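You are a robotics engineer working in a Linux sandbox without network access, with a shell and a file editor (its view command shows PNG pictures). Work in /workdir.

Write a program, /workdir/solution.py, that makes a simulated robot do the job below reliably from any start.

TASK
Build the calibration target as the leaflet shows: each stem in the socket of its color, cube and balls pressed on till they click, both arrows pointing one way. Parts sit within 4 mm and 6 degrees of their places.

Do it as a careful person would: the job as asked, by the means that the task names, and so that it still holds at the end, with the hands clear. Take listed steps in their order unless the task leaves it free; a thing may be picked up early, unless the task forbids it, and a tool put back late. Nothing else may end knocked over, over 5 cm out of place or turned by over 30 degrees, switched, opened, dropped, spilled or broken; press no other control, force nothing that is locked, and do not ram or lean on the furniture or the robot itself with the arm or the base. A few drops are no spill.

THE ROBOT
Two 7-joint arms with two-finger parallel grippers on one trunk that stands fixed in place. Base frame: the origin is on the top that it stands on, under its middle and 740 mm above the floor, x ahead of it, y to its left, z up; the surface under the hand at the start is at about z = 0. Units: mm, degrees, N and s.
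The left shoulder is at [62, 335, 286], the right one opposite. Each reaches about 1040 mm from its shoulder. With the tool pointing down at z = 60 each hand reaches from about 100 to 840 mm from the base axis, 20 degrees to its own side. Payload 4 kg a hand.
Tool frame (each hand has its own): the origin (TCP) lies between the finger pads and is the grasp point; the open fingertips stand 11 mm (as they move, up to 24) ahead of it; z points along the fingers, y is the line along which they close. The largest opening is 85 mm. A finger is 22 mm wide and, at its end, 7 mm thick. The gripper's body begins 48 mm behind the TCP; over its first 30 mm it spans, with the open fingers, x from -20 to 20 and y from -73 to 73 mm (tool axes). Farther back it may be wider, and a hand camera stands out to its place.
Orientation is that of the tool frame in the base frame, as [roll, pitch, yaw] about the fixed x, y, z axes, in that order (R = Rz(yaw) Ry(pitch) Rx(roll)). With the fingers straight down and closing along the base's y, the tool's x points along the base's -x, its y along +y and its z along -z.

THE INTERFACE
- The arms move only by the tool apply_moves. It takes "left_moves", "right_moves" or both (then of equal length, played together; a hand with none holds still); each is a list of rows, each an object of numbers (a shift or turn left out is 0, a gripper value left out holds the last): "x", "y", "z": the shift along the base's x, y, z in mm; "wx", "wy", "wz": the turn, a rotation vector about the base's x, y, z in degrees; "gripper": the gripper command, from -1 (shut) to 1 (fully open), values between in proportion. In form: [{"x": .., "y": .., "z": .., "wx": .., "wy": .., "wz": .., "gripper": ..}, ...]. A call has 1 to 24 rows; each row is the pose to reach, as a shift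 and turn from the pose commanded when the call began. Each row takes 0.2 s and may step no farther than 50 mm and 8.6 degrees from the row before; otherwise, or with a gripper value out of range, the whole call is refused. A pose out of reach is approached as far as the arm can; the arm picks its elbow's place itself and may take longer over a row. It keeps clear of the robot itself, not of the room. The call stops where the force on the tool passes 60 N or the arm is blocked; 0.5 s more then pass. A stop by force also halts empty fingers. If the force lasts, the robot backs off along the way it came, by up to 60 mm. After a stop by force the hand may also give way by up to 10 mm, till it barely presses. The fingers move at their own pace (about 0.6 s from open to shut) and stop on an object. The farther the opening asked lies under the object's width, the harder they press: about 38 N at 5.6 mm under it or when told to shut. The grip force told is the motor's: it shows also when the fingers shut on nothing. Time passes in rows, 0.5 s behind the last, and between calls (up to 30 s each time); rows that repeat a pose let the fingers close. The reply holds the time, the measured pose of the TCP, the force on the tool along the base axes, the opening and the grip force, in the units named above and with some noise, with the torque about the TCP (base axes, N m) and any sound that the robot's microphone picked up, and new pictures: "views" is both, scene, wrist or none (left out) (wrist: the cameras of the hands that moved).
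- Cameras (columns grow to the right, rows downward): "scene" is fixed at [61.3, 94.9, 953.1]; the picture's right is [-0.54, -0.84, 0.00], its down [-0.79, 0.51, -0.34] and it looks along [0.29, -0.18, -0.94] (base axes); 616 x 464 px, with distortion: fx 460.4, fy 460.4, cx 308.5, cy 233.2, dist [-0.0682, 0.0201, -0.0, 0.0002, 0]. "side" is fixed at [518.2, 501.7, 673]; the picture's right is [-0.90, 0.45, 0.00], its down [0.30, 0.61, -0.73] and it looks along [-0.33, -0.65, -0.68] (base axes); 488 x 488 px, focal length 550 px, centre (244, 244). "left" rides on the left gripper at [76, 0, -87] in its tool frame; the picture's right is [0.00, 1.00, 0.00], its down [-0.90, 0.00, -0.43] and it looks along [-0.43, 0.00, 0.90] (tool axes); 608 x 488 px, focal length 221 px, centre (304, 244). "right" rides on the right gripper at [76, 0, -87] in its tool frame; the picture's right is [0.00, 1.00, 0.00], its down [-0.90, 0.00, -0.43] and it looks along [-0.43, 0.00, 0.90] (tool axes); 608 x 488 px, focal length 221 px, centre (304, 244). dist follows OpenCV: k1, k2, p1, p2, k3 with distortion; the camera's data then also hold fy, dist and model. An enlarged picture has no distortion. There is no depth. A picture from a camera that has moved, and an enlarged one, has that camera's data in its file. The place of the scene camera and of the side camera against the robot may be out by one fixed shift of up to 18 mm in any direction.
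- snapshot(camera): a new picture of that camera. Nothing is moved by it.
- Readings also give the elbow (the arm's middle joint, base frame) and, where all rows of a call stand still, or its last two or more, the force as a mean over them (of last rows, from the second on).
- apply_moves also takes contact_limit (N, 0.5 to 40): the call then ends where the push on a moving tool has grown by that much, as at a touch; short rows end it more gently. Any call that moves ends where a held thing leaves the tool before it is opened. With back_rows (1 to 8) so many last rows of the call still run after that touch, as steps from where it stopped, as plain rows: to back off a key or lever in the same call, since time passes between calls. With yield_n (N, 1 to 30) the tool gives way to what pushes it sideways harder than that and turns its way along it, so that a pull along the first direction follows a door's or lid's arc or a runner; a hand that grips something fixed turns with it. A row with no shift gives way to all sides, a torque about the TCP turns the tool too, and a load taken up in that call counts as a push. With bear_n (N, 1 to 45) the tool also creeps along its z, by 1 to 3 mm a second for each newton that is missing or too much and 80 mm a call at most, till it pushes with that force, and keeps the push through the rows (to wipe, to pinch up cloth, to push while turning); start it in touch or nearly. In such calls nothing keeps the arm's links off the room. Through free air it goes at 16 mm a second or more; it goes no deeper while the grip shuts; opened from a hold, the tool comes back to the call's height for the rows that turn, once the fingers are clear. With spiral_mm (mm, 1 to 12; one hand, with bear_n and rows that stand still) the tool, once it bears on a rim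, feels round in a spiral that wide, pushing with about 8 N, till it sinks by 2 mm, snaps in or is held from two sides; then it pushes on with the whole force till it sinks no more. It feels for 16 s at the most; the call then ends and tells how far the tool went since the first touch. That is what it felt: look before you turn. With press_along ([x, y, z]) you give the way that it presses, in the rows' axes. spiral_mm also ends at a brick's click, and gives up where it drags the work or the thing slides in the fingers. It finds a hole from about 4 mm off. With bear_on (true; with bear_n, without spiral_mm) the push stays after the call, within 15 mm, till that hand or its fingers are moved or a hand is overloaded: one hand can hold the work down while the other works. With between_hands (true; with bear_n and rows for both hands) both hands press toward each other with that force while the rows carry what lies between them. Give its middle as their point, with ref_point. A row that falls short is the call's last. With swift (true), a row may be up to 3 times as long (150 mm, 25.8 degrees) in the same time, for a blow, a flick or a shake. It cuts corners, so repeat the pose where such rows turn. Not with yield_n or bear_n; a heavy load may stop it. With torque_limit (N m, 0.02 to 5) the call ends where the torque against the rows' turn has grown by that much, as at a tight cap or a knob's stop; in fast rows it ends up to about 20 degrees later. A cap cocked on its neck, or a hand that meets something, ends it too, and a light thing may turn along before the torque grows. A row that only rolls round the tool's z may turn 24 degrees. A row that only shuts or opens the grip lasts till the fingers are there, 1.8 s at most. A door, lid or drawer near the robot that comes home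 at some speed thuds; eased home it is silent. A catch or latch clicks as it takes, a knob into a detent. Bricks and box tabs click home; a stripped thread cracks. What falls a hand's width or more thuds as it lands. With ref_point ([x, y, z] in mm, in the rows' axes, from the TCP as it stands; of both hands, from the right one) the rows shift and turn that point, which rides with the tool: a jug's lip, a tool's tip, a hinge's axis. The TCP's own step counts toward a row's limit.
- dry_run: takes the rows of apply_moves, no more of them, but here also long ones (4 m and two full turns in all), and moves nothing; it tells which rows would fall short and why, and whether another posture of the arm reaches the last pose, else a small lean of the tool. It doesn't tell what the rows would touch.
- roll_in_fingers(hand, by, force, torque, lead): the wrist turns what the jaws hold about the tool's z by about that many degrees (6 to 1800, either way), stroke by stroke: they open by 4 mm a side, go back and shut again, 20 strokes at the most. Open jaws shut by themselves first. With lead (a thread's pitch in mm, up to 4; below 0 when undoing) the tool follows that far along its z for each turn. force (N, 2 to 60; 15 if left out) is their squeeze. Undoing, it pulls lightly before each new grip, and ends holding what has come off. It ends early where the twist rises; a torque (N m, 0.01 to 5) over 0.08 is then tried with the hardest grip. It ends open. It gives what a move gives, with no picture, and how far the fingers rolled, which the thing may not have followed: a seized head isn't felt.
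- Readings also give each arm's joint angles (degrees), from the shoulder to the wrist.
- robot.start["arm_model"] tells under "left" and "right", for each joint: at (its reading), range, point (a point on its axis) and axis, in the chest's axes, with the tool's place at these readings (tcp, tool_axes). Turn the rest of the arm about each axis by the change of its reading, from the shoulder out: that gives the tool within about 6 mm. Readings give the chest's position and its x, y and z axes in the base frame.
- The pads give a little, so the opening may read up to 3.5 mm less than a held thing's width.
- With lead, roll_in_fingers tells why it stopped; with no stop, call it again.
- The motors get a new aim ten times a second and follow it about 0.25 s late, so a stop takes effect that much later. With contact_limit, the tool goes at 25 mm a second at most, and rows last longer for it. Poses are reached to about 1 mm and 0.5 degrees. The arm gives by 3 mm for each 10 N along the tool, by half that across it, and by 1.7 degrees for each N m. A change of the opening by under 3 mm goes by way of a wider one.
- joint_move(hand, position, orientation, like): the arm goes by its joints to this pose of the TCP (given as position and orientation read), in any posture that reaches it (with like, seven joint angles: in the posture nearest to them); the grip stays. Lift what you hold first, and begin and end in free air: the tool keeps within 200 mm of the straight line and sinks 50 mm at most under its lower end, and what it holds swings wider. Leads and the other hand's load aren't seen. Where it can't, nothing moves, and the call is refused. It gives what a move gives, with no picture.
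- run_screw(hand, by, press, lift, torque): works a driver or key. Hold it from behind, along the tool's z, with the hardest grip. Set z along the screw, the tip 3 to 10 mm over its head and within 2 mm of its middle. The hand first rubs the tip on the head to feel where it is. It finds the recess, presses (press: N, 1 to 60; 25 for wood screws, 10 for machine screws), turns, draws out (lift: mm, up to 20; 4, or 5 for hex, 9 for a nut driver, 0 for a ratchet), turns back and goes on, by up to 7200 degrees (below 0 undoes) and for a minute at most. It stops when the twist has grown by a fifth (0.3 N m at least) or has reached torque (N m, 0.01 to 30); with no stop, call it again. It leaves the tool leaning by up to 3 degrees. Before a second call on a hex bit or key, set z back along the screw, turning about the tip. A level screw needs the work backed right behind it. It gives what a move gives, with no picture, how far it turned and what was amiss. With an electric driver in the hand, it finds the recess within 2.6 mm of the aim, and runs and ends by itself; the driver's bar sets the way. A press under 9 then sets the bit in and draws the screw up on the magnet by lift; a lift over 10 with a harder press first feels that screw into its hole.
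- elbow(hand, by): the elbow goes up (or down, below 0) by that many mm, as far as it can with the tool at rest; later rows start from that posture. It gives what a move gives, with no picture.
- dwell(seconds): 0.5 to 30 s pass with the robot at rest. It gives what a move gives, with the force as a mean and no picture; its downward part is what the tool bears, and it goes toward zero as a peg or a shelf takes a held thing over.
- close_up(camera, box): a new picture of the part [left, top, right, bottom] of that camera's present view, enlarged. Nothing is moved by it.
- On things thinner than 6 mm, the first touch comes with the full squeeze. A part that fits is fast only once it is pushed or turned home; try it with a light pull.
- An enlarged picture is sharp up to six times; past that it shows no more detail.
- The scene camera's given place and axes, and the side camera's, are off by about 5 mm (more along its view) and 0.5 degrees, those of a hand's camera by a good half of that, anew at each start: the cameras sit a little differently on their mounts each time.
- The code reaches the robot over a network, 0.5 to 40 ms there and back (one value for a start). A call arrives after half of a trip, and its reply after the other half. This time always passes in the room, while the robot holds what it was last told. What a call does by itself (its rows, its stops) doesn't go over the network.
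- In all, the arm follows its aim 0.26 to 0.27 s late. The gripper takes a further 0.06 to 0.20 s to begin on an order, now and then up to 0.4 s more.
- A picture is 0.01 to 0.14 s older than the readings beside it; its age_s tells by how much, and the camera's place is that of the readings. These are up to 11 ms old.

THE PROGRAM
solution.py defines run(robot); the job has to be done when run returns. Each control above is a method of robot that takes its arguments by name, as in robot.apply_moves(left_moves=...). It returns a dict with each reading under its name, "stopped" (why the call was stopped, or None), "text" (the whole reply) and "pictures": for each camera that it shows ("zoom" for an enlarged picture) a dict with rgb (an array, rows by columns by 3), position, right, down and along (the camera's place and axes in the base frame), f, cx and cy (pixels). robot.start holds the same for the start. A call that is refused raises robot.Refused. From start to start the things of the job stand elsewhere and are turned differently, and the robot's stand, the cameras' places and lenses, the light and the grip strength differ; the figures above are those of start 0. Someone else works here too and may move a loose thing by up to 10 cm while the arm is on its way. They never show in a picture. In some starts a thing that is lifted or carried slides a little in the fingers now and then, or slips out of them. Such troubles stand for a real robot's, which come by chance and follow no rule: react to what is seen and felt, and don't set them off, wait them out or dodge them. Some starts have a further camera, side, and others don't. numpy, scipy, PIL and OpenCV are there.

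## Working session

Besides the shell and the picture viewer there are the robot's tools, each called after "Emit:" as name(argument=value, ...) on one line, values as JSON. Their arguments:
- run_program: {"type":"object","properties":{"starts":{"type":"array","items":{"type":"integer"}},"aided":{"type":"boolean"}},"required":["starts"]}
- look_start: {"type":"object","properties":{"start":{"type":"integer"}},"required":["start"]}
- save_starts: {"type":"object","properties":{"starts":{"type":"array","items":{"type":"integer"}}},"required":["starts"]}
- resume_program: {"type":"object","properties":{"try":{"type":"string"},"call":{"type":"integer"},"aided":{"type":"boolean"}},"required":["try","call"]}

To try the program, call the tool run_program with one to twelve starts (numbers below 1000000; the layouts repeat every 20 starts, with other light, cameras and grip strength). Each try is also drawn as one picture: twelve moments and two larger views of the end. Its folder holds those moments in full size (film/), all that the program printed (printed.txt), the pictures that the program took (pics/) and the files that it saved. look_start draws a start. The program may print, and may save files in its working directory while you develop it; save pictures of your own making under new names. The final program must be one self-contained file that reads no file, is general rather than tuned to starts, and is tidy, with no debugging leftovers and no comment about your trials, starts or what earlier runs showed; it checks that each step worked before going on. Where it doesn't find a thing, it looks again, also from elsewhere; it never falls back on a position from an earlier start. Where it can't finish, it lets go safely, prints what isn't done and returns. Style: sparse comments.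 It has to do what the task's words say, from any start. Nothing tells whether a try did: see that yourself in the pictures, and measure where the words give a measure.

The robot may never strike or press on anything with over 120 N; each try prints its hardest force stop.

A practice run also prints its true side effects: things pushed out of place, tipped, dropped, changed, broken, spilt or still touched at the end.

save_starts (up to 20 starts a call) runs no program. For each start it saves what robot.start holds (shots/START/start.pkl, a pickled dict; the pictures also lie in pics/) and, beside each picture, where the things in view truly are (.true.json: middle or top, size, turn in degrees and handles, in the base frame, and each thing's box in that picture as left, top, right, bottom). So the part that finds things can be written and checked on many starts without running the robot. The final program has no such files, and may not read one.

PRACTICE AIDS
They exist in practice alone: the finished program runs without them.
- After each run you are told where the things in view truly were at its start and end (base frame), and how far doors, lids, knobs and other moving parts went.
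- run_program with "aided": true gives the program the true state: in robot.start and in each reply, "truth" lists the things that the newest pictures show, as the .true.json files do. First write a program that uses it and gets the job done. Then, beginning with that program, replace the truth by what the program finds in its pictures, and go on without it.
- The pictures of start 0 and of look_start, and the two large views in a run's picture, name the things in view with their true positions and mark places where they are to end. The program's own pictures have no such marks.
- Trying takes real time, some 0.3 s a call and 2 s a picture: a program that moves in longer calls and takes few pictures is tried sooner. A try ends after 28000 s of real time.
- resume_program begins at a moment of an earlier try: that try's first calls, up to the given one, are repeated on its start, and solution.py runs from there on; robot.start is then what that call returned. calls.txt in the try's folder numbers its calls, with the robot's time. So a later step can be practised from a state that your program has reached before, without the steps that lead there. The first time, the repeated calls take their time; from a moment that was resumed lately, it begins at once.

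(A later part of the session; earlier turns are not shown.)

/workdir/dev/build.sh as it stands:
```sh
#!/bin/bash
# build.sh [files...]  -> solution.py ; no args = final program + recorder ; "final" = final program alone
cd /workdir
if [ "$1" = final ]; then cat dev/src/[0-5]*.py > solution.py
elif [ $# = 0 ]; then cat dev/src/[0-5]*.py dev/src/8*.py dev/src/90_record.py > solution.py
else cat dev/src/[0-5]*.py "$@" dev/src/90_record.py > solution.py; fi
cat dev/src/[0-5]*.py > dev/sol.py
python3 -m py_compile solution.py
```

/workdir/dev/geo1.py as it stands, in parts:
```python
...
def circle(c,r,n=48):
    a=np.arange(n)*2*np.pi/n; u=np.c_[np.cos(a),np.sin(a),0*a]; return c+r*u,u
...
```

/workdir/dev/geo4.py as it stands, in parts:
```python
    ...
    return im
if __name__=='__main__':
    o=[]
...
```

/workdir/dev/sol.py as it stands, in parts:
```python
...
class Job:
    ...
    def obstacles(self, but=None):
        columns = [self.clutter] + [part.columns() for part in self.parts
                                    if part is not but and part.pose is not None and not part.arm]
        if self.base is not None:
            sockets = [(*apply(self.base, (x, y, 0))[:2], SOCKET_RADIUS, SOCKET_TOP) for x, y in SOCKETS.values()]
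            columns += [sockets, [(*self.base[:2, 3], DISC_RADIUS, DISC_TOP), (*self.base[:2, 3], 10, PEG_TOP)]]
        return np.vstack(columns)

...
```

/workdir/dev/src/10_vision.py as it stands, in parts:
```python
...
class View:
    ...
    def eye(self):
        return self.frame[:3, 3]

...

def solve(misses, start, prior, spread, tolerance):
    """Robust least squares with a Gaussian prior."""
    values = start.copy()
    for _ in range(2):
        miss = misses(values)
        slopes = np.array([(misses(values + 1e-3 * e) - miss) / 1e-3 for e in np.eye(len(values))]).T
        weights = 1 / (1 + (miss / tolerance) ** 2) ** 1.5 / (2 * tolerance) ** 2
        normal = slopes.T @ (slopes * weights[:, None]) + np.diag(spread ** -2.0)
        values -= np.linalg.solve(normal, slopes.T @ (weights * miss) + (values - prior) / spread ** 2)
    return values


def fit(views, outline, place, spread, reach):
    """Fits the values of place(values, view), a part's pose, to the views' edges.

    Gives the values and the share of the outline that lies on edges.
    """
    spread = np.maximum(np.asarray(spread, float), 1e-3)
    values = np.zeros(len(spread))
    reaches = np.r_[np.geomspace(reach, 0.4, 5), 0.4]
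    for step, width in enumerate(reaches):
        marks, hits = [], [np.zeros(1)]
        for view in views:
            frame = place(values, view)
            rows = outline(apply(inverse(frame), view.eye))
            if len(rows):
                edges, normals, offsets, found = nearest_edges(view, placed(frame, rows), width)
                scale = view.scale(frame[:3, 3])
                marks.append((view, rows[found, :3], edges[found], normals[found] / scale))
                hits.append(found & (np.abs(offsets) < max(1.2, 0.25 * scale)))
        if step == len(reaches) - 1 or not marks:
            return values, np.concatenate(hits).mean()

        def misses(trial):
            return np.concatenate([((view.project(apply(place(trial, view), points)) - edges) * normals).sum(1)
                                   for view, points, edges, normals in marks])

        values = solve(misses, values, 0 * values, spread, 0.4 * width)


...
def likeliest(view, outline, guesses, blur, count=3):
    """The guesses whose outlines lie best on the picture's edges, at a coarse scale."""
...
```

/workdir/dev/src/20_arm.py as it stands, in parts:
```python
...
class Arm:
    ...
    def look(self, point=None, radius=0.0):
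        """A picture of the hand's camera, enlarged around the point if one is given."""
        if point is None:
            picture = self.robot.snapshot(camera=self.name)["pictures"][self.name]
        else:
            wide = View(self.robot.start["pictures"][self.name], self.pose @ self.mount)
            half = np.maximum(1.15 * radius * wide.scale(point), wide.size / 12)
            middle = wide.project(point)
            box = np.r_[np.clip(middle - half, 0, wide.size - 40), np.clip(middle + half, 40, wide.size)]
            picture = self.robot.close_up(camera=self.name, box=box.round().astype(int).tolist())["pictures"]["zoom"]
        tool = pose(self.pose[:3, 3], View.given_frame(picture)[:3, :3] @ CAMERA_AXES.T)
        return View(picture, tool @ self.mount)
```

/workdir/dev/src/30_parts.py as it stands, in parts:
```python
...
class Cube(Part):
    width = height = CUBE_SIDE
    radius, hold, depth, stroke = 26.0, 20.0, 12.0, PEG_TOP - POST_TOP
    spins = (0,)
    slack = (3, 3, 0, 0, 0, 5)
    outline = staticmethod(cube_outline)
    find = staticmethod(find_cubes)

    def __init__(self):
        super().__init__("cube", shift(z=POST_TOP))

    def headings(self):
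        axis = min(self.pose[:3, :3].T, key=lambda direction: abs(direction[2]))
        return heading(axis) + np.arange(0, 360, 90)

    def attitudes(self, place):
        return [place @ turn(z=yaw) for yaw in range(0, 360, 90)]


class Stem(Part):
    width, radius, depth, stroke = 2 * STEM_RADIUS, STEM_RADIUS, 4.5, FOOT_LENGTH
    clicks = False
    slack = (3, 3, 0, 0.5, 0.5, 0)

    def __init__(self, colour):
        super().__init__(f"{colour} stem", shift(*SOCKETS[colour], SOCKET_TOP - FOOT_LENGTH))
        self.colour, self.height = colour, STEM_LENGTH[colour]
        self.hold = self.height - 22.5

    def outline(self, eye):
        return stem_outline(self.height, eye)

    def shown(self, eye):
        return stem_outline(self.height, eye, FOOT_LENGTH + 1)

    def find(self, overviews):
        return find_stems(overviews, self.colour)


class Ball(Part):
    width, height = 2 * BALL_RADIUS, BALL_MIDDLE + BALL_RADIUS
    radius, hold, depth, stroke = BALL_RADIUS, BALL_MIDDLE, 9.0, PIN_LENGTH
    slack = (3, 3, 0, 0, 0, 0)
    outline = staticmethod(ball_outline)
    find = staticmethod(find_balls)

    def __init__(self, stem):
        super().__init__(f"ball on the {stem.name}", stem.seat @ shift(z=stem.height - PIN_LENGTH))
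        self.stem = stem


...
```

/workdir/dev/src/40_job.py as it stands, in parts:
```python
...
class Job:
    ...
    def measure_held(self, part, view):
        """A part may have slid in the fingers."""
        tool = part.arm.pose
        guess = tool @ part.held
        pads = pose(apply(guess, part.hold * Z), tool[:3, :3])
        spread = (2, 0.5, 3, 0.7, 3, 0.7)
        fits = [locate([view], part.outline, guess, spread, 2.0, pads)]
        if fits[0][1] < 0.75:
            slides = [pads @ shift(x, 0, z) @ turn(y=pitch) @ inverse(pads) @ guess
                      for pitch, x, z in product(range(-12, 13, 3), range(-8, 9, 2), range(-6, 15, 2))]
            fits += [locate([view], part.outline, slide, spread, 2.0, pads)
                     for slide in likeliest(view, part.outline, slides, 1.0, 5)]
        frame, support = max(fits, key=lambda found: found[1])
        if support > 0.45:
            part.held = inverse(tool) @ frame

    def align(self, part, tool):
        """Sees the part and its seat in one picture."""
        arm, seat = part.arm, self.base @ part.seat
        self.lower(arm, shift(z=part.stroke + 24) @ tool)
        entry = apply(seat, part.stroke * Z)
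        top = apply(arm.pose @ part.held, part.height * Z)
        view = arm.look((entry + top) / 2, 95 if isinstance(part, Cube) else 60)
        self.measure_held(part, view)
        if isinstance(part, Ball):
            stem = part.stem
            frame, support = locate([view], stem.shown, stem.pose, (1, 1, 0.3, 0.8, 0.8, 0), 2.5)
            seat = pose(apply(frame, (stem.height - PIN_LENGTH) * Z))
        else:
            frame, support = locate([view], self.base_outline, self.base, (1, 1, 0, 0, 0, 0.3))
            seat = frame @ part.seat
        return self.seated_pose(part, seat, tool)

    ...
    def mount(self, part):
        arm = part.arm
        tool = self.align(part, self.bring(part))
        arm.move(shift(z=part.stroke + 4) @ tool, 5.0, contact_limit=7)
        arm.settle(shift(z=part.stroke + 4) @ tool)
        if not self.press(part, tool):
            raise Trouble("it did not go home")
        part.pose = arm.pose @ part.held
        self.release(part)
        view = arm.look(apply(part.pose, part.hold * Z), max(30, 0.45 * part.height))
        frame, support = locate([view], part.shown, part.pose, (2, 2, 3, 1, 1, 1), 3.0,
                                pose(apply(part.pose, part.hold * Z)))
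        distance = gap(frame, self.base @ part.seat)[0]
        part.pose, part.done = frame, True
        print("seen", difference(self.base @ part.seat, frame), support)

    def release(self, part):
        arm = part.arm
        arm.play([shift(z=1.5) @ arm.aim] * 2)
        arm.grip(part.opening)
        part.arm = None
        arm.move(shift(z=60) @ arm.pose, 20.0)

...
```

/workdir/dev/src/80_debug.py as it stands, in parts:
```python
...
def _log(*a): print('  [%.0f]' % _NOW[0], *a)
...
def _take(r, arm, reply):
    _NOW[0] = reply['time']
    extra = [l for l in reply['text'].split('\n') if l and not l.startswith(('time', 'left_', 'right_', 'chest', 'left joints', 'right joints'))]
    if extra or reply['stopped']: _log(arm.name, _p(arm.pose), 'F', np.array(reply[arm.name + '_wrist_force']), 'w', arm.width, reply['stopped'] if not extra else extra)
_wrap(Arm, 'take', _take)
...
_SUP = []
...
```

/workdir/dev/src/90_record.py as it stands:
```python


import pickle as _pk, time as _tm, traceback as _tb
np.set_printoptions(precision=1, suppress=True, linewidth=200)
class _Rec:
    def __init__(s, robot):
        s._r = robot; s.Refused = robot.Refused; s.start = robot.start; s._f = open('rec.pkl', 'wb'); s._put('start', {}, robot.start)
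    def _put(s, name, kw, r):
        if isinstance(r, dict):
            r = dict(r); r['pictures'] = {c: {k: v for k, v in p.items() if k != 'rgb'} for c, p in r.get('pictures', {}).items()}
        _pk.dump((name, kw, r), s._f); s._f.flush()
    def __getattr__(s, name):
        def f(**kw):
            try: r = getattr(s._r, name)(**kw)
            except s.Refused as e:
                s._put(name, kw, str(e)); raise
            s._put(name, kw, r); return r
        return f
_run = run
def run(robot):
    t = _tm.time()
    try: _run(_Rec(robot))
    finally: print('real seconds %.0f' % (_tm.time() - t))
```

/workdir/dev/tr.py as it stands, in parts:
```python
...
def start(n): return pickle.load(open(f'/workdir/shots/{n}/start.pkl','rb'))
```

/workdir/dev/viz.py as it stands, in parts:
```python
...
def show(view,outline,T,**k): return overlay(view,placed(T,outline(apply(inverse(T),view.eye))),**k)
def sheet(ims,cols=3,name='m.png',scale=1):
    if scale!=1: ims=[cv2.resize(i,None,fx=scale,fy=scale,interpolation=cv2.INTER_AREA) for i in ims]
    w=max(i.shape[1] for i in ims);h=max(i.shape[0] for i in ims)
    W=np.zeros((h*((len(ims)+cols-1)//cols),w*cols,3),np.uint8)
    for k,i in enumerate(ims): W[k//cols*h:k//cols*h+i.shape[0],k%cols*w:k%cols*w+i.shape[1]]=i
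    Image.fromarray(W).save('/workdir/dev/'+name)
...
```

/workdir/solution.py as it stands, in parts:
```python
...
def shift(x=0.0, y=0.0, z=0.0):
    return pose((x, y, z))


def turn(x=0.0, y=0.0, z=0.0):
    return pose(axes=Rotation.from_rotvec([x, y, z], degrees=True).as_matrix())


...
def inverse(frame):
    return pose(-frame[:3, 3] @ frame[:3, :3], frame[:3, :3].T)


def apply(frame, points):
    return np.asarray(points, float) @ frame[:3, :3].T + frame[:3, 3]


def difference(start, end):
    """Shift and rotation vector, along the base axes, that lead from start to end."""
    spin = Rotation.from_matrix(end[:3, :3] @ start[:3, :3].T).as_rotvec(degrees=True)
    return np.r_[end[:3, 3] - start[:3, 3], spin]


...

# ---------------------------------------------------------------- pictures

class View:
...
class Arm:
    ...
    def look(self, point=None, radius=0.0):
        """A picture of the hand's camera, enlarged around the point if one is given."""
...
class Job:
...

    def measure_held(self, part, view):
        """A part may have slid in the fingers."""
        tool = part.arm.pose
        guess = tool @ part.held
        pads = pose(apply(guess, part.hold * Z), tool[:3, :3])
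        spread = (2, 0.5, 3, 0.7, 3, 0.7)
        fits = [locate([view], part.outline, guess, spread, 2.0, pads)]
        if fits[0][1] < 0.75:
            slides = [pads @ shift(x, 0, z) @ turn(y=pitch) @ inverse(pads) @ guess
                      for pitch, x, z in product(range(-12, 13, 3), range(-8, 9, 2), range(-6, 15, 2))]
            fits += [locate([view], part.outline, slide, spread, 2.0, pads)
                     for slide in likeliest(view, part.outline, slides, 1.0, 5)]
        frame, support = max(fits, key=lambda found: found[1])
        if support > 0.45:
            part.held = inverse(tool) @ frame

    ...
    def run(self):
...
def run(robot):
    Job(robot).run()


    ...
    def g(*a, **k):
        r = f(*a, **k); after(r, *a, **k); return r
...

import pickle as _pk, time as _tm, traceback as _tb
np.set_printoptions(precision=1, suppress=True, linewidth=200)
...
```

```bash
cd /workdir; cut -c1-250 runs/010_start0/printed.txt | sed "s/stopped in row \([0-9]*\) (\(left\|right\) hand): the force on the tool changed.*/TOUCH row \1/" | head -90
```

```text
  [19] survey base (332.5 -90.0 0.0 y-56.0 l0.0) cub(357.5 -487.5 0.0 y52.5 l0.0) blu(375.0 135.0 6.0 y0.0 l0.0) gre(340.0 230.0 6.0 y0.0 l0.0) yel(392.5 90.0 6.0 y0.0 l0.0) red(355.0 182.5 6.0 y0.0 l0.0) bal(112.5 -92.5 0.0 y0.0 l0.0) bal(370.0 -340
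  [26] base (332.0 -89.8 -0.0 y-56.6 l0.0) True sup [0.95]
  [33] calib right [ 1.7  0.  -1.2  0.  -0.4 -0.1] (331.9 -90.0 -0.0 y-56.5 l0.0)
  [43] base (333.1 -89.0 -0.0 y-56.7 l0.0) True sup [0.97]
  [50] calib left [-1.4  0.3 -1.  -0.  -0.  -0.2] (331.9 -90.0 -0.0 y-56.4 l0.0)
  [55] plan cube right (357.5 -487.5 32.0 y52.5 l0.0) height 305 
  [59] inspect (351.0 -484.3 -0.0 y138.9 l0.0) sup [0.99, 0.99, 0.8]
  [59] plan cube right (351.0 -484.3 32.0 y-41.1 l0.0) height 100 
  [74] base (332.1 -89.9 -0.0 y-56.5 l0.0) True sup [0.8]
  [75] align (331.7 -89.1 66.6 y123.4 l0.7) change [ 0.1 -0.1  0.2  0.4  0.3  0.1] sup [0.99, 0.78]
  [82] right (331.6 -89.2 66.5 y123.6 l0.6) F [-1.7  0.6 -1. ] w 39.9 ['heard: snap', "TOUCH row 14
  [82] press True [-0.1 -0.1 -0.1 -0.2 -0.1  0.2]
seen [-0.5  0.1  0.2 -0.2 -0.1  0.2] 0.9938650306748467
cube: in place
  [86] plan blue stem right (375.0 135.0 112.0 y120.0 l0.0) height 177 
  [89] inspect (373.9 135.4 6.0 y-0.0 l0.3) sup [0.92, 0.67, 0.54]
  [89] plan blue stem right (374.1 135.9 112.0 y120.0 l0.0) height 177 
  [103] base (331.6 -90.1 -0.0 y-56.6 l0.0) True sup [0.73]
  [104] align (264.1 -78.2 121.4 y108.3 l0.6) change [ 0.7 -1.  -0.2  0.   0.1 -0. ] sup [0.77, 0.61]
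  [110] right (263.8 -77.6 121.7 y108.6 l0.4) F [-1.  -1.1  1.3] w 11.9 ["TOUCH row 17
  [110] press True [-0.3  0.6  0.3 -0.1 -0.2  0.3]
seen [-0.2  1.3  2.  -0.1  0.1 45.4] 0.9485294117647058
blue stem: in place
  [114] plan green stem right (340.0 230.0 92.0 y105.0 l0.0) height 187 
  [119] inspect (338.1 229.6 6.0 y0.0 l0.2) sup [0.94, 0.93, 0.66]
  [119] plan green stem right (337.9 229.8 92.0 y105.0 l0.0) height 157 
  [131] base (332.0 -90.3 -0.0 y-56.4 l0.0) True sup [0.77]
  [132] align (341.8 -21.9 101.1 y107.9 l0.6) change [ 0.2 -0.3 -0.8  0.3 -0.3  0. ] sup [0.77, 0.61]
  [141] right (342.1 -22.0 101.6 y107.6 l0.9) F [-0.8 -0.4  0.6] w 11.9 ["TOUCH row 18
  [141] press True [ 0.3 -0.1  0.5  0.3  0.1 -0.3]
seen [ 0.1  1.7  2.7 -0.   0.  59.5] 0.9191176470588235
green stem: in place
  [145] plan yellow stem right (392.5 90.0 72.0 y105.0 l0.0) height 168 
  [148] inspect (391.7 88.5 6.0 y-0.0 l0.4) sup [0.83, 0.84, 0.67]
  [148] plan yellow stem right (391.9 88.9 72.0 y105.0 l0.0) height 137 
  [160] base (332.2 -90.2 -0.0 y-56.5 l0.0) True sup [0.87]
  [165] align (401.3 -86.6 81.0 y108.8 l0.3) change [ 0.3 -1.1 -0.7  0.1  0.2 -0. ] sup [0.71, 0.44]
  [171] right (401.3 -86.3 81.5 y108.8 l0.0) F [ 0.2 -0.1  0.3] w 12.1 ["TOUCH row 17
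  [171] press True [-0.   0.3  0.5 -0.2 -0.2  0. ]
seen [-0.1  0.8  2.8 -0.5  0.1 60.1] 0.875
yellow stem: in place
  [175] plan red stem right (355.0 182.5 52.0 y105.0 l0.0) height 267 
  [182] inspect (355.9 183.3 6.0 y-0.0 l0.4) sup [0.73, 0.49, 0.8]
  [182] plan red stem right (355.6 183.3 52.0 y105.0 l0.0) height 117 
  [193] base (332.0 -90.4 -0.0 y-56.6 l0.0) True sup [0.83]
  [195] align (306.9 -146.9 70.2 y93.7 l3.1) change [-0.5  7.7  7.2 -2.8 -0.3  0. ] sup [0.71, 0.37]
  [202] right (306.2 -147.6 79.2 y93.9 l3.2) F [-0.4 -0.1  0.5] w 12.6 ["TOUCH row 11
  [210] right (306.8 -152.3 63.2 y93.9 l2.5) F [-1.  -0.2  0.8] w 12.6 ['the right tool went since the first touch: [0.3, -4.9, -15.9]', 'stopped in row 2 (right hand): it sank and bears again, or is held from two sides; the commanded pose is now the
  [210] press True [-0.1 -5.4 -7.   0.7 -0.7  0.2]
seen [ 0.5 -1.7 -3.1 -0.2 -0.3 45.2] 0.7867647058823529
red stem: in place
  [218] plan ball on the red stem left (112.5 -92.5 27.5 y-90.0 l0.0) height 305 
  [223] inspect (111.9 -89.8 -0.0 y-0.0 l0.0) sup [0.9, 0.91, 0.91]
  [223] plan ball on the red stem left (111.9 -89.8 27.5 y-90.0 l0.0) height 92 
  [234] base (331.8 -90.4 -0.0 y-56.5 l0.0) True sup [0.54]
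  [236] align (307.4 -156.7 96.6 y-86.5 l0.1) change [ 0.3 -2.1 -3.2  0.1  0.  -0. ] sup [0.76, 0.73]
  [242] left (306.9 -157.3 107.9 y-86.5 l0.1) F [-0.3  0.   1.4] w 23.0 ["TOUCH row 6
  [259] left (307.3 -157.0 107.5 y-86.5 l0.4) F [-0.5 -2.1  7.6] w 23.0 ['the left tool went since the first touch: [0.0, 1.0, -0.3]']
  [259] press False [-0.1 -0.3 10.9 -0.5  0.  -0. ]
ball on the red stem: it did not go home
  [262] base (332.1 -90.1 -0.0 y-56.5 l0.0) True sup [0.54]
  [263] align (307.3 -156.2 96.6 y-86.4 l1.8) change [-0.2 -1.3 -3.  -1.8 -0.  -0. ] sup [0.81, 0.77]
  [269] left (307.1 -157.4 107.6 y-86.5 l1.6) F [-0.3 -0.6  0.4] w 23.0 ["TOUCH row 6
  [286] left (306.6 -157.1 107.4 y-86.8 l1.8) F [-0.2  0.   6.8] w 23.0 ['the left tool went since the first touch: [-0.2, 0.8, -0.1]']
  [286] press False [-0.7 -0.9 10.8 -0.  -0.5 -0.3]
ball on the red stem: it did not go home
  [289] base (331.6 -90.3 -0.0 y-56.2 l0.0) True sup [0.49]
  [290] align (307.4 -156.4 96.6 y-86.4 l2.2) change [ 0.1 -1.4 -3.1 -0.4 -0.1 -0. ] sup [0.66, 0.76]
  [295] left (307.1 -157.7 107.4 y-86.2 l2.3) F [ 1.2 -0.4  0.6] w 23.0 ["TOUCH row 6
  [312] left (307.8 -157.7 107.1 y-86.3 l2.7) F [-0.5 -0.1  7.2] w 23.0 ['the left tool went since the first touch: [0.4, 0.8, -0.3]']
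  [312] press False [ 0.4 -1.3 10.5 -0.5 -0.   0.1]
ball on the red stem: it did not go home
  [315] base (331.9 -90.3 -0.0 y-56.2 l0.0) True sup [0.46]
  [316] align (307.5 -156.2 96.4 y-86.1 l3.6) change [-0.  -1.1 -3.2 -1.4  0.   0. ] sup [0.81, 0.71]
  [322] left (307.8 -156.6 107.4 y-86.2 l3.4) F [ 0.3  0.5 -0.2] w 23.0 ["TOUCH row 7
  [340] left (308.0 -156.3 107.3 y-86.3 l3.9) F [-0.4 -1.8  8.1] w 23.0 ['the left tool went since the first touch: [0.1, 1.0, 0.0]']
  [340] press False [ 0.5 -0.1 10.9 -0.4  0.1 -0.2]
ball on the red stem: it did not go home
  [342] base (331.6 -90.2 -0.0 y-56.5 l0.0) True sup [0.49]
  [343] align (307.4 -156.0 96.4 y-86.1 l3.9) change [ 0.4 -1.4 -3.1 -0.4  0.  -0. ] sup [0.87, 0.77]
  [348] left (308.5 -156.1 107.6 y-85.8 l4.0) F [0.2 0.3 1.2] w 23.0 ["TOUCH row 6
  [365] left (309.2 -156.0 107.2 y-86.0 l4.3) F [ 0.6 -0.1  7.7] w 23.0 ['the left tool went since the first touch: [0.0, 0.7, -0.1]']
  [365] press False [ 1.8 -0.  10.8 -0.3 -0.3  0.1]
ball on the red stem: it did not go home
  [368] base (331.8 -89.8 -0.0 y-56.4 l0.0) True sup [0.46]
  [369] align (307.2 -155.8 96.2 y-86.4 l4.1) change [-0.1 -1.5 -3.3 -0.2 -0.1  0. ] sup [0.78, 0.67]
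  [373] left (307.8 -156.6 107.4 y-86.3 l4.1) F [-0.2 -0.2  1.4] w 23.0 ["TOUCH row 6
  [390] left (308.2 -156.7 107.3 y-86.7 l4.5) F [-0.6 -1.1  7.8] w 23.0 ['the left tool went since the first touch: [0.2, 0.4, -0.1]']
  [390] press False [ 1.  -0.9 11.1 -0.4 -0.1 -0.3]
ball on the red stem: it did not go home
```

View /workdir/runs/010_start0/film.png

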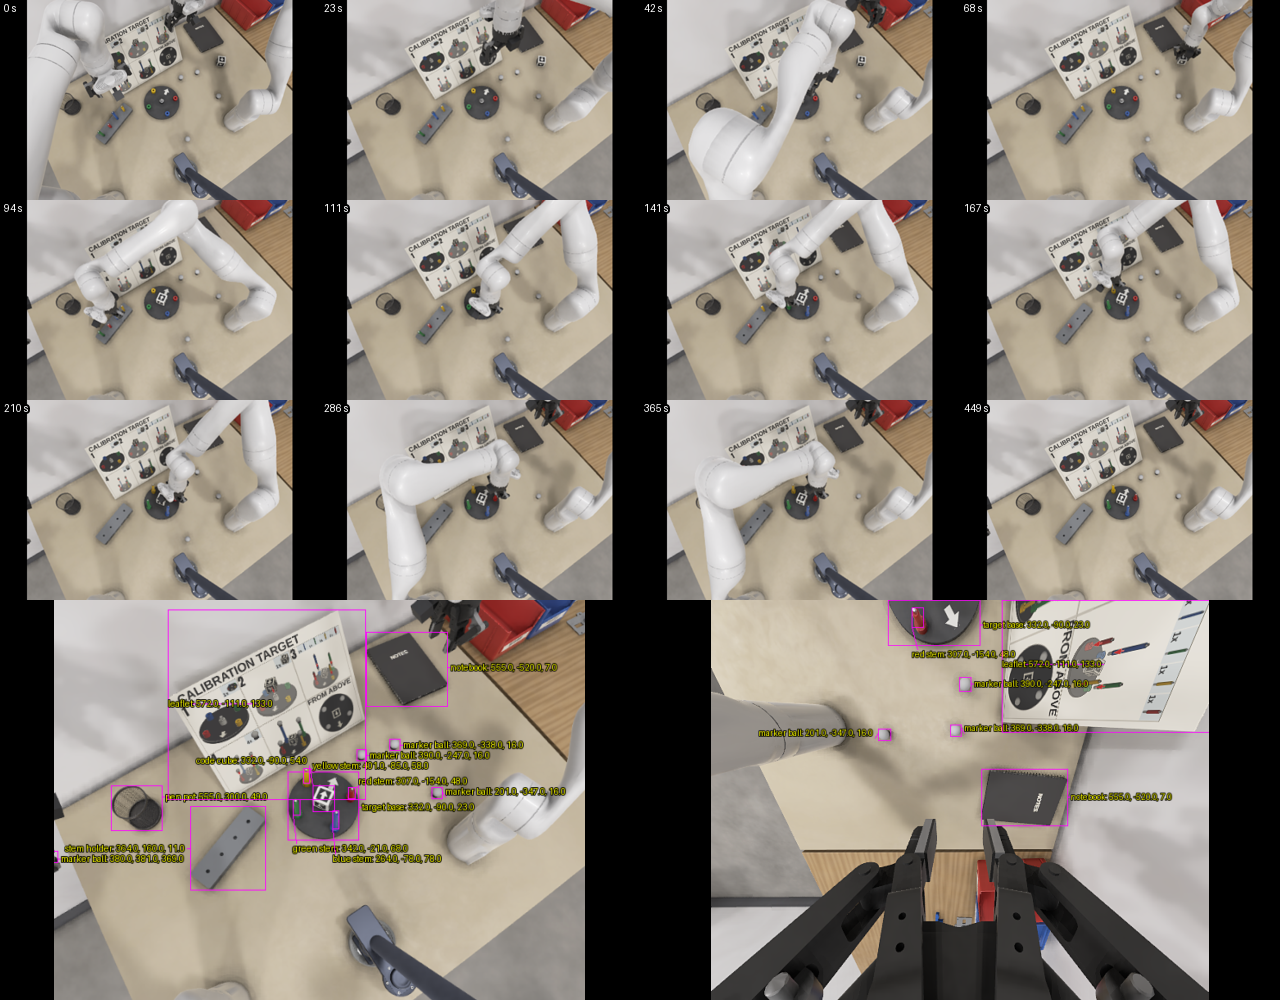

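```bash
cd /workdir/dev; ls ../runs/010_start0/pics | grep png | sed -n '1,14p' | tr '\n' ' '; cat > replay.py <<'E'
"""replay(run): runs the run's own solution.py on its recorded replies; FITS lists (time, views, outline, result pose, support, caller)."""
import pickle,glob,types,io,contextlib,sys,os,numpy as np
from PIL import Image
class End(BaseException): pass
def records(run):
    d=glob.glob(f'/workdir/runs/{run:03d}_*')[0] if isinstance(run,int) else run
    f=open(d+'/rec.pkl','rb'); out=[]
    while True:
        try: out.append(pickle.load(f))
        except EOFError: break
    nums=sorted({os.path.basename(p).split('_')[0] for p in glob.glob(d+'/pics/*.png')}); k=0
    for n,kw,r in out:
        if isinstance(r,dict) and r.get('pictures'):
            for c,p in r['pictures'].items(): p['file']=f'{d}/pics/{nums[k]}_{c}.png'
            k+=1
    return d,out
def load(r):
    for p in r.get('pictures',{}).values():
        if 'rgb' not in p: p['rgb']=np.array(Image.open(p['file']).convert('RGB'))
    return r
class Fake:
    class Refused(Exception): pass
    def __init__(s,recs,until): s.recs=recs; s.i=0; s.start=load(recs[0][2]); s.until=until; s.time=0
    def __getattr__(s,name):
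        def f(**kw):
            s.i+=1
            if s.i>=len(s.recs) or s.time>s.until: raise End
            n,k,r=s.recs[s.i]
            if n!=name: print('DIVERGED',s.i,n,name,file=sys.stderr); raise End
            if isinstance(r,str): raise s.Refused(r)
            s.time=r.get('time',s.time); return load(r)
        return f
def replay(run,until=1e9,src=None,quiet=True):
    d,recs=records(run); text=open(src or d+'/solution.py').read().split('import pickle as _pk')[0]
    m=types.ModuleType('m'); exec(compile(text,'solution','exec'),m.__dict__)
    R=Fake(recs,until); m.FITS=[]; m.VIEWS=[]; loc=m.locate; vi=m.View.__init__
    def locate(views,outline,guess,*a,**k):
        r=loc(views,outline,guess,*a,**k)
        m.FITS.append(types.SimpleNamespace(t=R.time,call=R.i,view=views[0],outline=outline,guess=guess,pose=r[0],sup=r[1],by=sys._getframe(1).f_code.co_name,args=a)); return r
    def init(s,pic,*a,**k):
        vi(s,pic,*a,**k)
        if not any(pic is p for p in R.start['pictures'].values()): s.t=R.time; s.file=pic.get('file'); m.VIEWS.append(s)
    m.locate=locate; m.View.__init__=init; m.job=m.Job(R); m.R=R
    with contextlib.redirect_stdout(io.StringIO()) if quiet else contextlib.nullcontext():
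        try: m.job.run()
        except End: pass
    return m
E
cat > t5.py <<'E'
from viz import *
from replay import *
m=replay(10,240)
ims=[]
for f in m.FITS:
    if 193<f.t<238 or 164<f.t<166: print('%.0f'%f.t,f.by,round(f.sup,2),difference(f.guess,f.pose))
def best(t,by): return max([f for f in m.FITS if abs(f.t-t)<1.5 and f.by==by],key=lambda f:f.sup)
f=best(195,'measure_held'); g=[x for x in m.FITS if abs(x.t-195)<1.5 and x.by=='measure_held'][0]
ims=[show(f.view,f.outline,f.pose),show(f.view,f.outline,g.guess)]
f=[x for x in m.FITS if x.by=='mount'][-1]; ims.append(show(f.view,f.outline,f.pose))
f=best(236,'align'); ims.append(show(f.view,f.outline,f.pose))
f=best(236,'measure_held'); ims.append(show(f.view,f.outline,f.pose))
f=best(165,'measure_held'); ims.append(show(f.view,f.outline,f.pose))
sheet(ims,3)
E
time python3 t5.py
```

```text
000_left.png 000_right.png 000_scene.png 000_side.png 006_scene.png 009_left.png 015_right.png 020_right.png 021_zoom.png 025_zoom.png 028_zoom.png 038_left.png 039_zoom.png 044_zoom.png 165 measure_held 0.68 [-0.2  0.8  0.   0.1 -0.1  0. ]
165 measure_held 0.64 [ 0.   0.   0.5 -0.2 -0.2 -0. ]
165 measure_held 0.42 [-0.3  0.5  0.1  0.2  0.1  0. ]
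165 measure_held 0.61 [-0.   0.1  0.3 -0.  -0.1 -0. ]
165 measure_held 0.68 [-0.2  0.8  0.   0.1 -0.1  0. ]
165 measure_held 0.71 [ 0.4 -0.7 -1.3 -0.1 -0.2  0. ]
165 align 0.44 [-0.2  0.3  0.  -0.   0.  -0. ]
193 check_base 0.83 [-0.2 -0.2 -0.  -0.  -0.  -0.1]
195 measure_held 0.71 [-0.1 -0.7  0.  -0.5  0.2  0. ]
195 measure_held 0.69 [-0.2 -1.4 -0.8 -1.4  0.1  0. ]
195 measure_held 0.67 [-0.2  0.6  0.8  0.1  0.2 -0. ]
195 measure_held 0.75 [-0.2 -0.9 -1.5 -0.2  0.1 -0. ]
195 measure_held 0.66 [-0.3  1.3  0.3  1.2  0.3 -0. ]
195 measure_held 0.71 [-0.1 -0.7  0.  -0.5  0.2  0. ]
195 align 0.37 [-0.2  0.3 -0.   0.   0.   0.1]
214 mount 0.79 [ 0.   2.7  4.  -0.8  0.3 -0. ]
223 resting 0.9 [ 0.3  0.2 -0.  -0.   0.   0. ]
223 resting 0.91 [-1.6  0.2 -0.  -0.   0.  -0. ]
223 resting 0.91 [ 2.2  0.2 -0.  -0.   0.   0. ]
234 check_base 0.54 [-0.2  0.  -0.  -0.   0.   0. ]
234 check_base 0.54 [ 1.8  2.1 -0.  -0.   0.  -0.5]
236 measure_held 0.76 [ 0.   0.4  0.1 -0.1 -0.   0. ]
236 align 0.73 [-0.4  0.  -0.  -0.   0.5 -0. ]
real	0m12.519s
user	0m12.057s
sys	0m0.697s
```

View /workdir/dev/m.png

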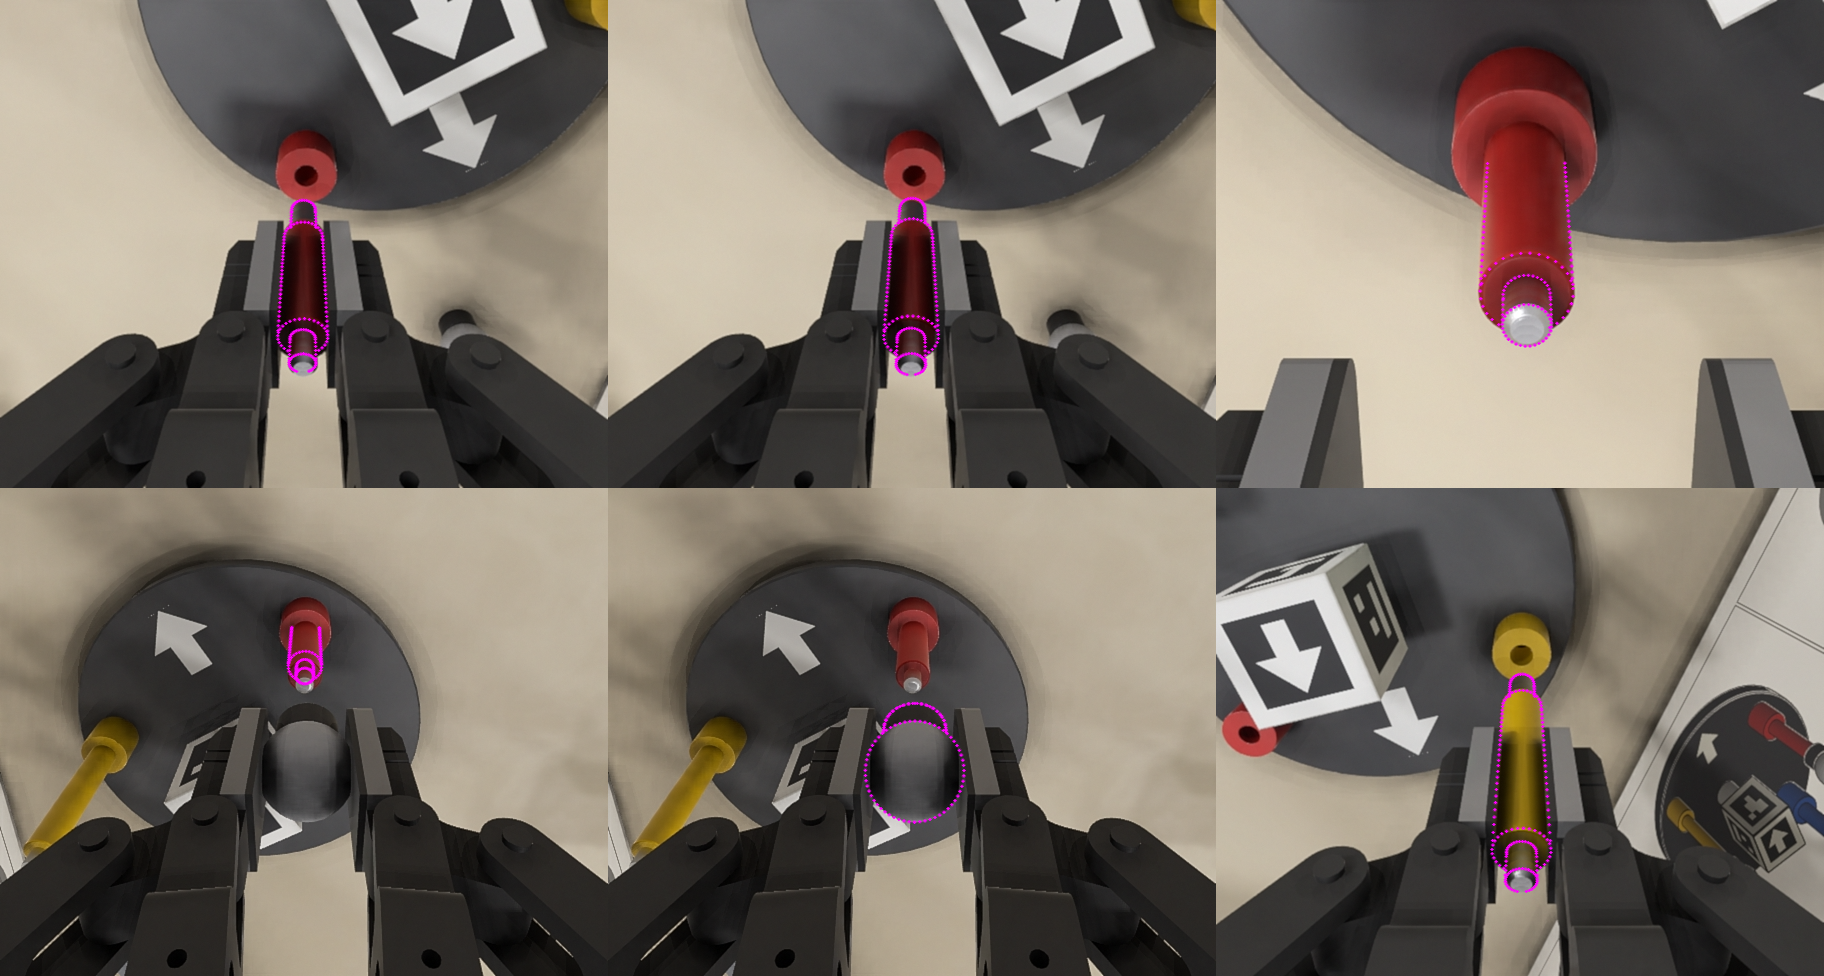

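```bash
cd /workdir/dev; cat > t6.py <<'E'
from viz import *
from replay import *
import sys
def topmap(cols):
    im=np.zeros((500,700,3),np.uint8)
    for x,y,r,t in sorted(cols.tolist(),key=lambda c:c[3]):
        c=cv2.applyColorMap(np.uint8([[min(255,t*.94)]]),cv2.COLORMAP_TURBO)[0,0][::-1].tolist()
        cv2.circle(im,(int(350-y/2),int(400-x/2)),int(r/2),c,-1)
    return im
if __name__=='__main__':
    m=replay(int(sys.argv[1]),24)
    ims=[v.rgb for v in m.VIEWS[:3]]+[topmap(m.job.obstacles())]
    sheet(ims,2,scale=.8)
    d,recs=records(int(sys.argv[1]))
    for n,k,r in recs:
        if n=='close_up' and 'truth' in r: last=r
    print(last['truth'][:2])
E
python3 t6.py 10
```

```text
[{'name': 'target base', 'centre': [332.0, -90.0, 23.0], 'size': [176.0, 176.0, 46.0], 'yaw': 34.0, 'tilt': 0, 'foot_top_z': [0.0, 46.0]}, {'name': 'green stem', 'centre': [342.0, -21.0, 68.0], 'size': [12.0, 12.0, 104.0], 'yaw': -63.0, 'tilt': 0, 'foot_top_z': [16.0, 120.0]}]
```

View /workdir/dev/m.png

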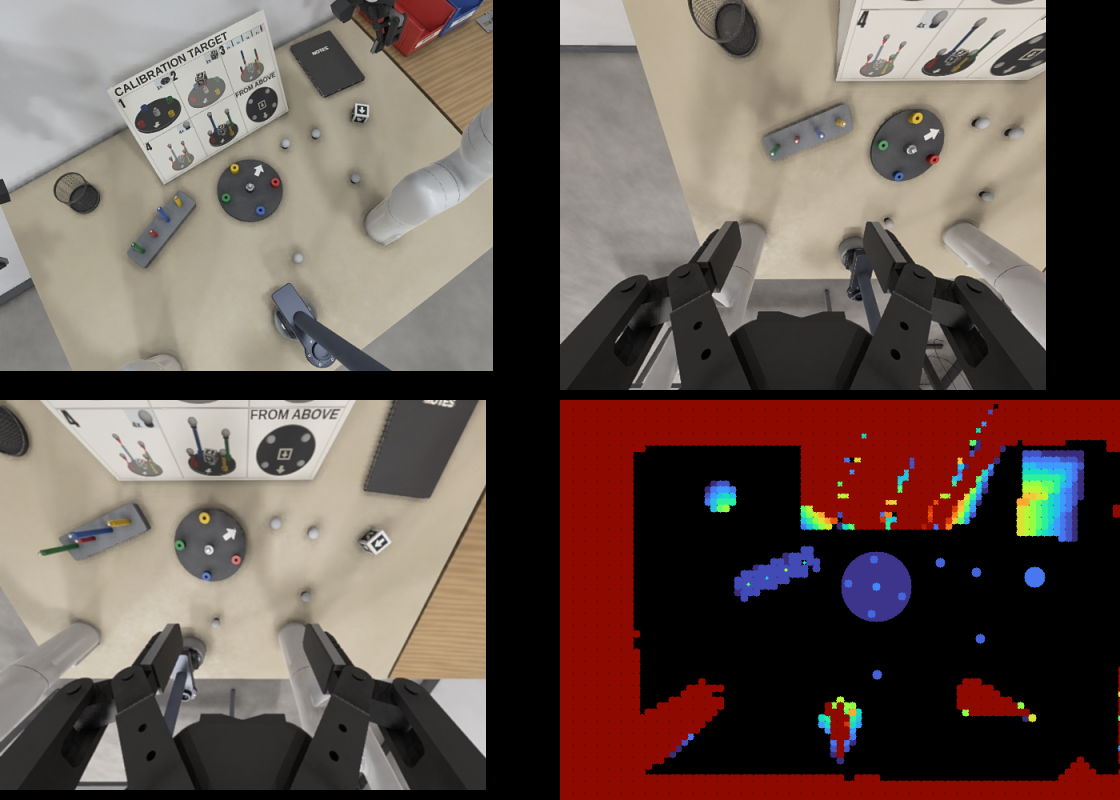

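```bash
cd /workdir/dev; python3 - <<'E'
p='src/10_vision.py'; s=open(p).read()
old=s[s.index('def solve('):s.index('def fit(')]
new='''def solve(misses, start, spread, tolerance, worth):
    """Robust least squares with a prior about zero; all the misses count as worth independent ones."""
    values = start.copy()
    for _ in range(2):
        miss = misses(values)
        slopes = np.array([(misses(values + 1e-3 * e) - miss) / 1e-3 for e in np.eye(len(values))]).T
        weights = worth / max(len(miss), worth) / (1 + (miss / tolerance) ** 2) ** 1.5 / 0.3 ** 2
        normal = slopes.T @ (slopes * weights[:, None]) + np.diag(spread ** -2.0)
        values -= np.linalg.solve(normal, slopes.T @ (weights * miss) + values / spread ** 2)
    return values


'''
s=s.replace(old,new).replace("solve(misses, values, 0 * values, spread, 0.4 * width)","solve(misses, values, spread, 0.4 * width, 20 * len(views) ** 2)")
open(p,'w').write(s)
p='src/40_job.py'; s=open(p).read()
old=s[s.index("        spread = (2, 0.5, 3, 0.7, 3, 0.7)"):s.index("    def align(")]
new='''        spread = (0.5, 0.4, 0.5, 0.3, 0.5, 0.4)
        frame, support = locate([view], part.outline, guess, spread, 1.5, pads)
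        slides = [pads @ shift(z=z) @ turn(y=pitch) @ inverse(pads) @ guess
                  for pitch, z in product(np.arange(-15, 15.1, 1.5), np.arange(-6, 18, 1.5))]
        fits = [locate([view], part.outline, slide, spread, 1.5, pads)
                for slide in likeliest(view, part.outline, slides, 0.8, 4)]
        frame, support = max([(frame, support + 0.08)] + fits, key=lambda found: found[1])
        part.held = inverse(tool) @ frame

'''
s=s.replace(old,new)
s=s.replace("95 if isinstance(part, Cube) else 60)","part.view_radius)")
s=s.replace("frame, support = locate([view], stem.shown, stem.pose, (1, 1, 0.3, 0.8, 0.8, 0), 2.5)","frame, support = locate([view], stem.shown, self.base @ stem.seat, (1, 1, 0, 0.6, 0.6, 0), 2.5)")
old=s[s.index("        part.pose = arm.pose @ part.held\n        self.release"):s.index("    def release(")]
new='''        part.pose = seat = self.base @ part.seat
        self.release(part)
        view = arm.look(apply(seat, part.hold * Z), max(30, 0.45 * part.height))
        frame, support = locate([view], part.shown, seat, part.play, 2.5)
        part.done = True
        print("seen", difference(seat, frame), support)

'''
s=s.replace(old,new)
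open(p,'w').write(s)
p='src/30_parts.py'; s=open(p).read()
s=s.replace("    slack = (3, 3, 0, 0, 0, 5)\n","    slack, play, view_radius = (3, 3, 0, 0, 0, 5), (0.5, 0.5, 3, 1, 1, 2), 95\n")
s=s.replace("    slack = (3, 3, 0, 0.5, 0.5, 0)\n","    slack, play, view_radius = (3, 3, 0, 0.5, 0.5, 0), (0.5, 0.5, 2, 0.4, 0.4, 0), 50\n")
s=s.replace("    slack = (3, 3, 0, 0, 0, 0)\n","    slack, play, view_radius = (3, 3, 0, 0, 0, 0), (0.7, 0.7, 3, 1, 1, 0), 32\n")
open(p,'w').write(s)
p='src/90_record.py'; s=open(p).read()
s=s.replace("            s._put(name, kw, r); return r","            if 'truth' in r: globals()['_TRUTH'] = r['truth']\n            s._put(name, kw, r); return r")
open(p,'w').write(s)
p='src/80_debug.py'; s=open(p).read()
s=s.replace("    if extra or reply['stopped']:","    extra = [e[:60] if 'changed by as much' not in e else 'TOUCH' for e in extra]\n    if extra or reply['stopped']:")
s+='''_TRUTH = []
def _true(part, T):
    c = apply(T, part.height / 2 * Z)
    name = 'marker ball' if isinstance(part, Ball) else 'code cube' if isinstance(part, Cube) else part.name
    t = min((t for t in _TRUTH if t['name'] == name), key=lambda t: np.linalg.norm(c - t['centre']), default=None)
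    return None if t is None else (np.array(t['centre']) - c, t['tilt'], t['yaw'])
_mh = Job.measure_held
def _measure(j, part, view):
    old = part.held.copy(); n = len(_SUP); r = _mh(j, part, view); tool = part.arm.pose
    t = _true(part, tool @ old); c = part.height / 2 * Z
    _log('held moved', apply(part.held, c) - apply(old, c), difference(old, part.held)[3:], 'sup', _SUP[n:], 'TRUE', t and (t[0] @ tool[:3, :3], t[1]))
    return r
Job.measure_held = _measure
'''
open(p,'w').write(s)
E
./build.sh; cat > t7.py <<'E'
from replay import *
import sys
m=replay(int(sys.argv[1]),float(sys.argv[2]),src='/workdir/solution.py',quiet=False)
E
python3 t7.py 10 200 2>&1 | grep -v "plan\|TOUCH" | cut -c1-170
```

```text
DIVERGED 95 close_up apply_moves
  [19] survey base (332.5 -90.0 0.0 y-56.0 l0.0) cub(357.5 -487.5 0.0 y52.5 l0.0) blu(375.0 135.0 6.0 y0.0 l0.0) gre(340.0 230.0 6.0 y0.0 l0.0) yel(392.5 90.0 6.0 y0.0 l0
  [26] base (332.1 -89.8 -0.0 y-56.6 l0.0) True sup [0.95]
  [33] calib right [ 1.7  0.  -1.2  0.  -0.4 -0.1] (331.9 -90.0 -0.0 y-56.5 l0.0)
  [43] base (333.1 -89.0 -0.0 y-56.7 l0.0) True sup [0.96]
  [50] calib left [-1.4  0.3 -0.9 -0.  -0.  -0.2] (331.9 -90.0 -0.0 y-56.5 l0.0)
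  [59] inspect (351.0 -484.3 -0.0 y139.1 l0.0) sup [0.99, 0.99, 0.81]
  [74] base (332.1 -89.9 -0.0 y-56.5 l0.0) True sup [0.79]
  [75] held moved [ 0.1 -0.   0.2] [-0.  -0.2  0. ] sup [0.99, 0.99, 0.99, 0.78, 0.99] TRUE None
  [75] align (331.6 -89.1 66.6 y123.3 l0.4) change [ 0.1 -0.1  0.2  0.2  0.1  0.1] sup [0.99, 0.77]
  [82] press True [-0.  -0.1 -0.1  0.   0.1  0.3]
seen [-0.3  0.1  0.1 -0.1 -0.3  0.3] 0.9938650306748467
cube: in place
  [89] inspect (374.3 136.0 6.0 y0.0 l0.1) sup [0.93, 0.67, 0.91]
  [103] base (331.6 -90.1 -0.0 y-56.5 l0.0) True sup [0.74]
  [104] held moved [ 0.3 -0.2  0.3] [ 0.1 -0.1  0. ] sup [0.75, 0.59, 0.73, 0.75, 0.55] TRUE None
  [104] align (263.9 -77.7 121.9 y108.3 l0.4) change [ 0.5 -0.4  0.3  0.1 -0.1  0. ] sup [0.55, 0.61]
  [111] press True [-0.  -0.   1.7  0.1 -0.3  0.2]
```

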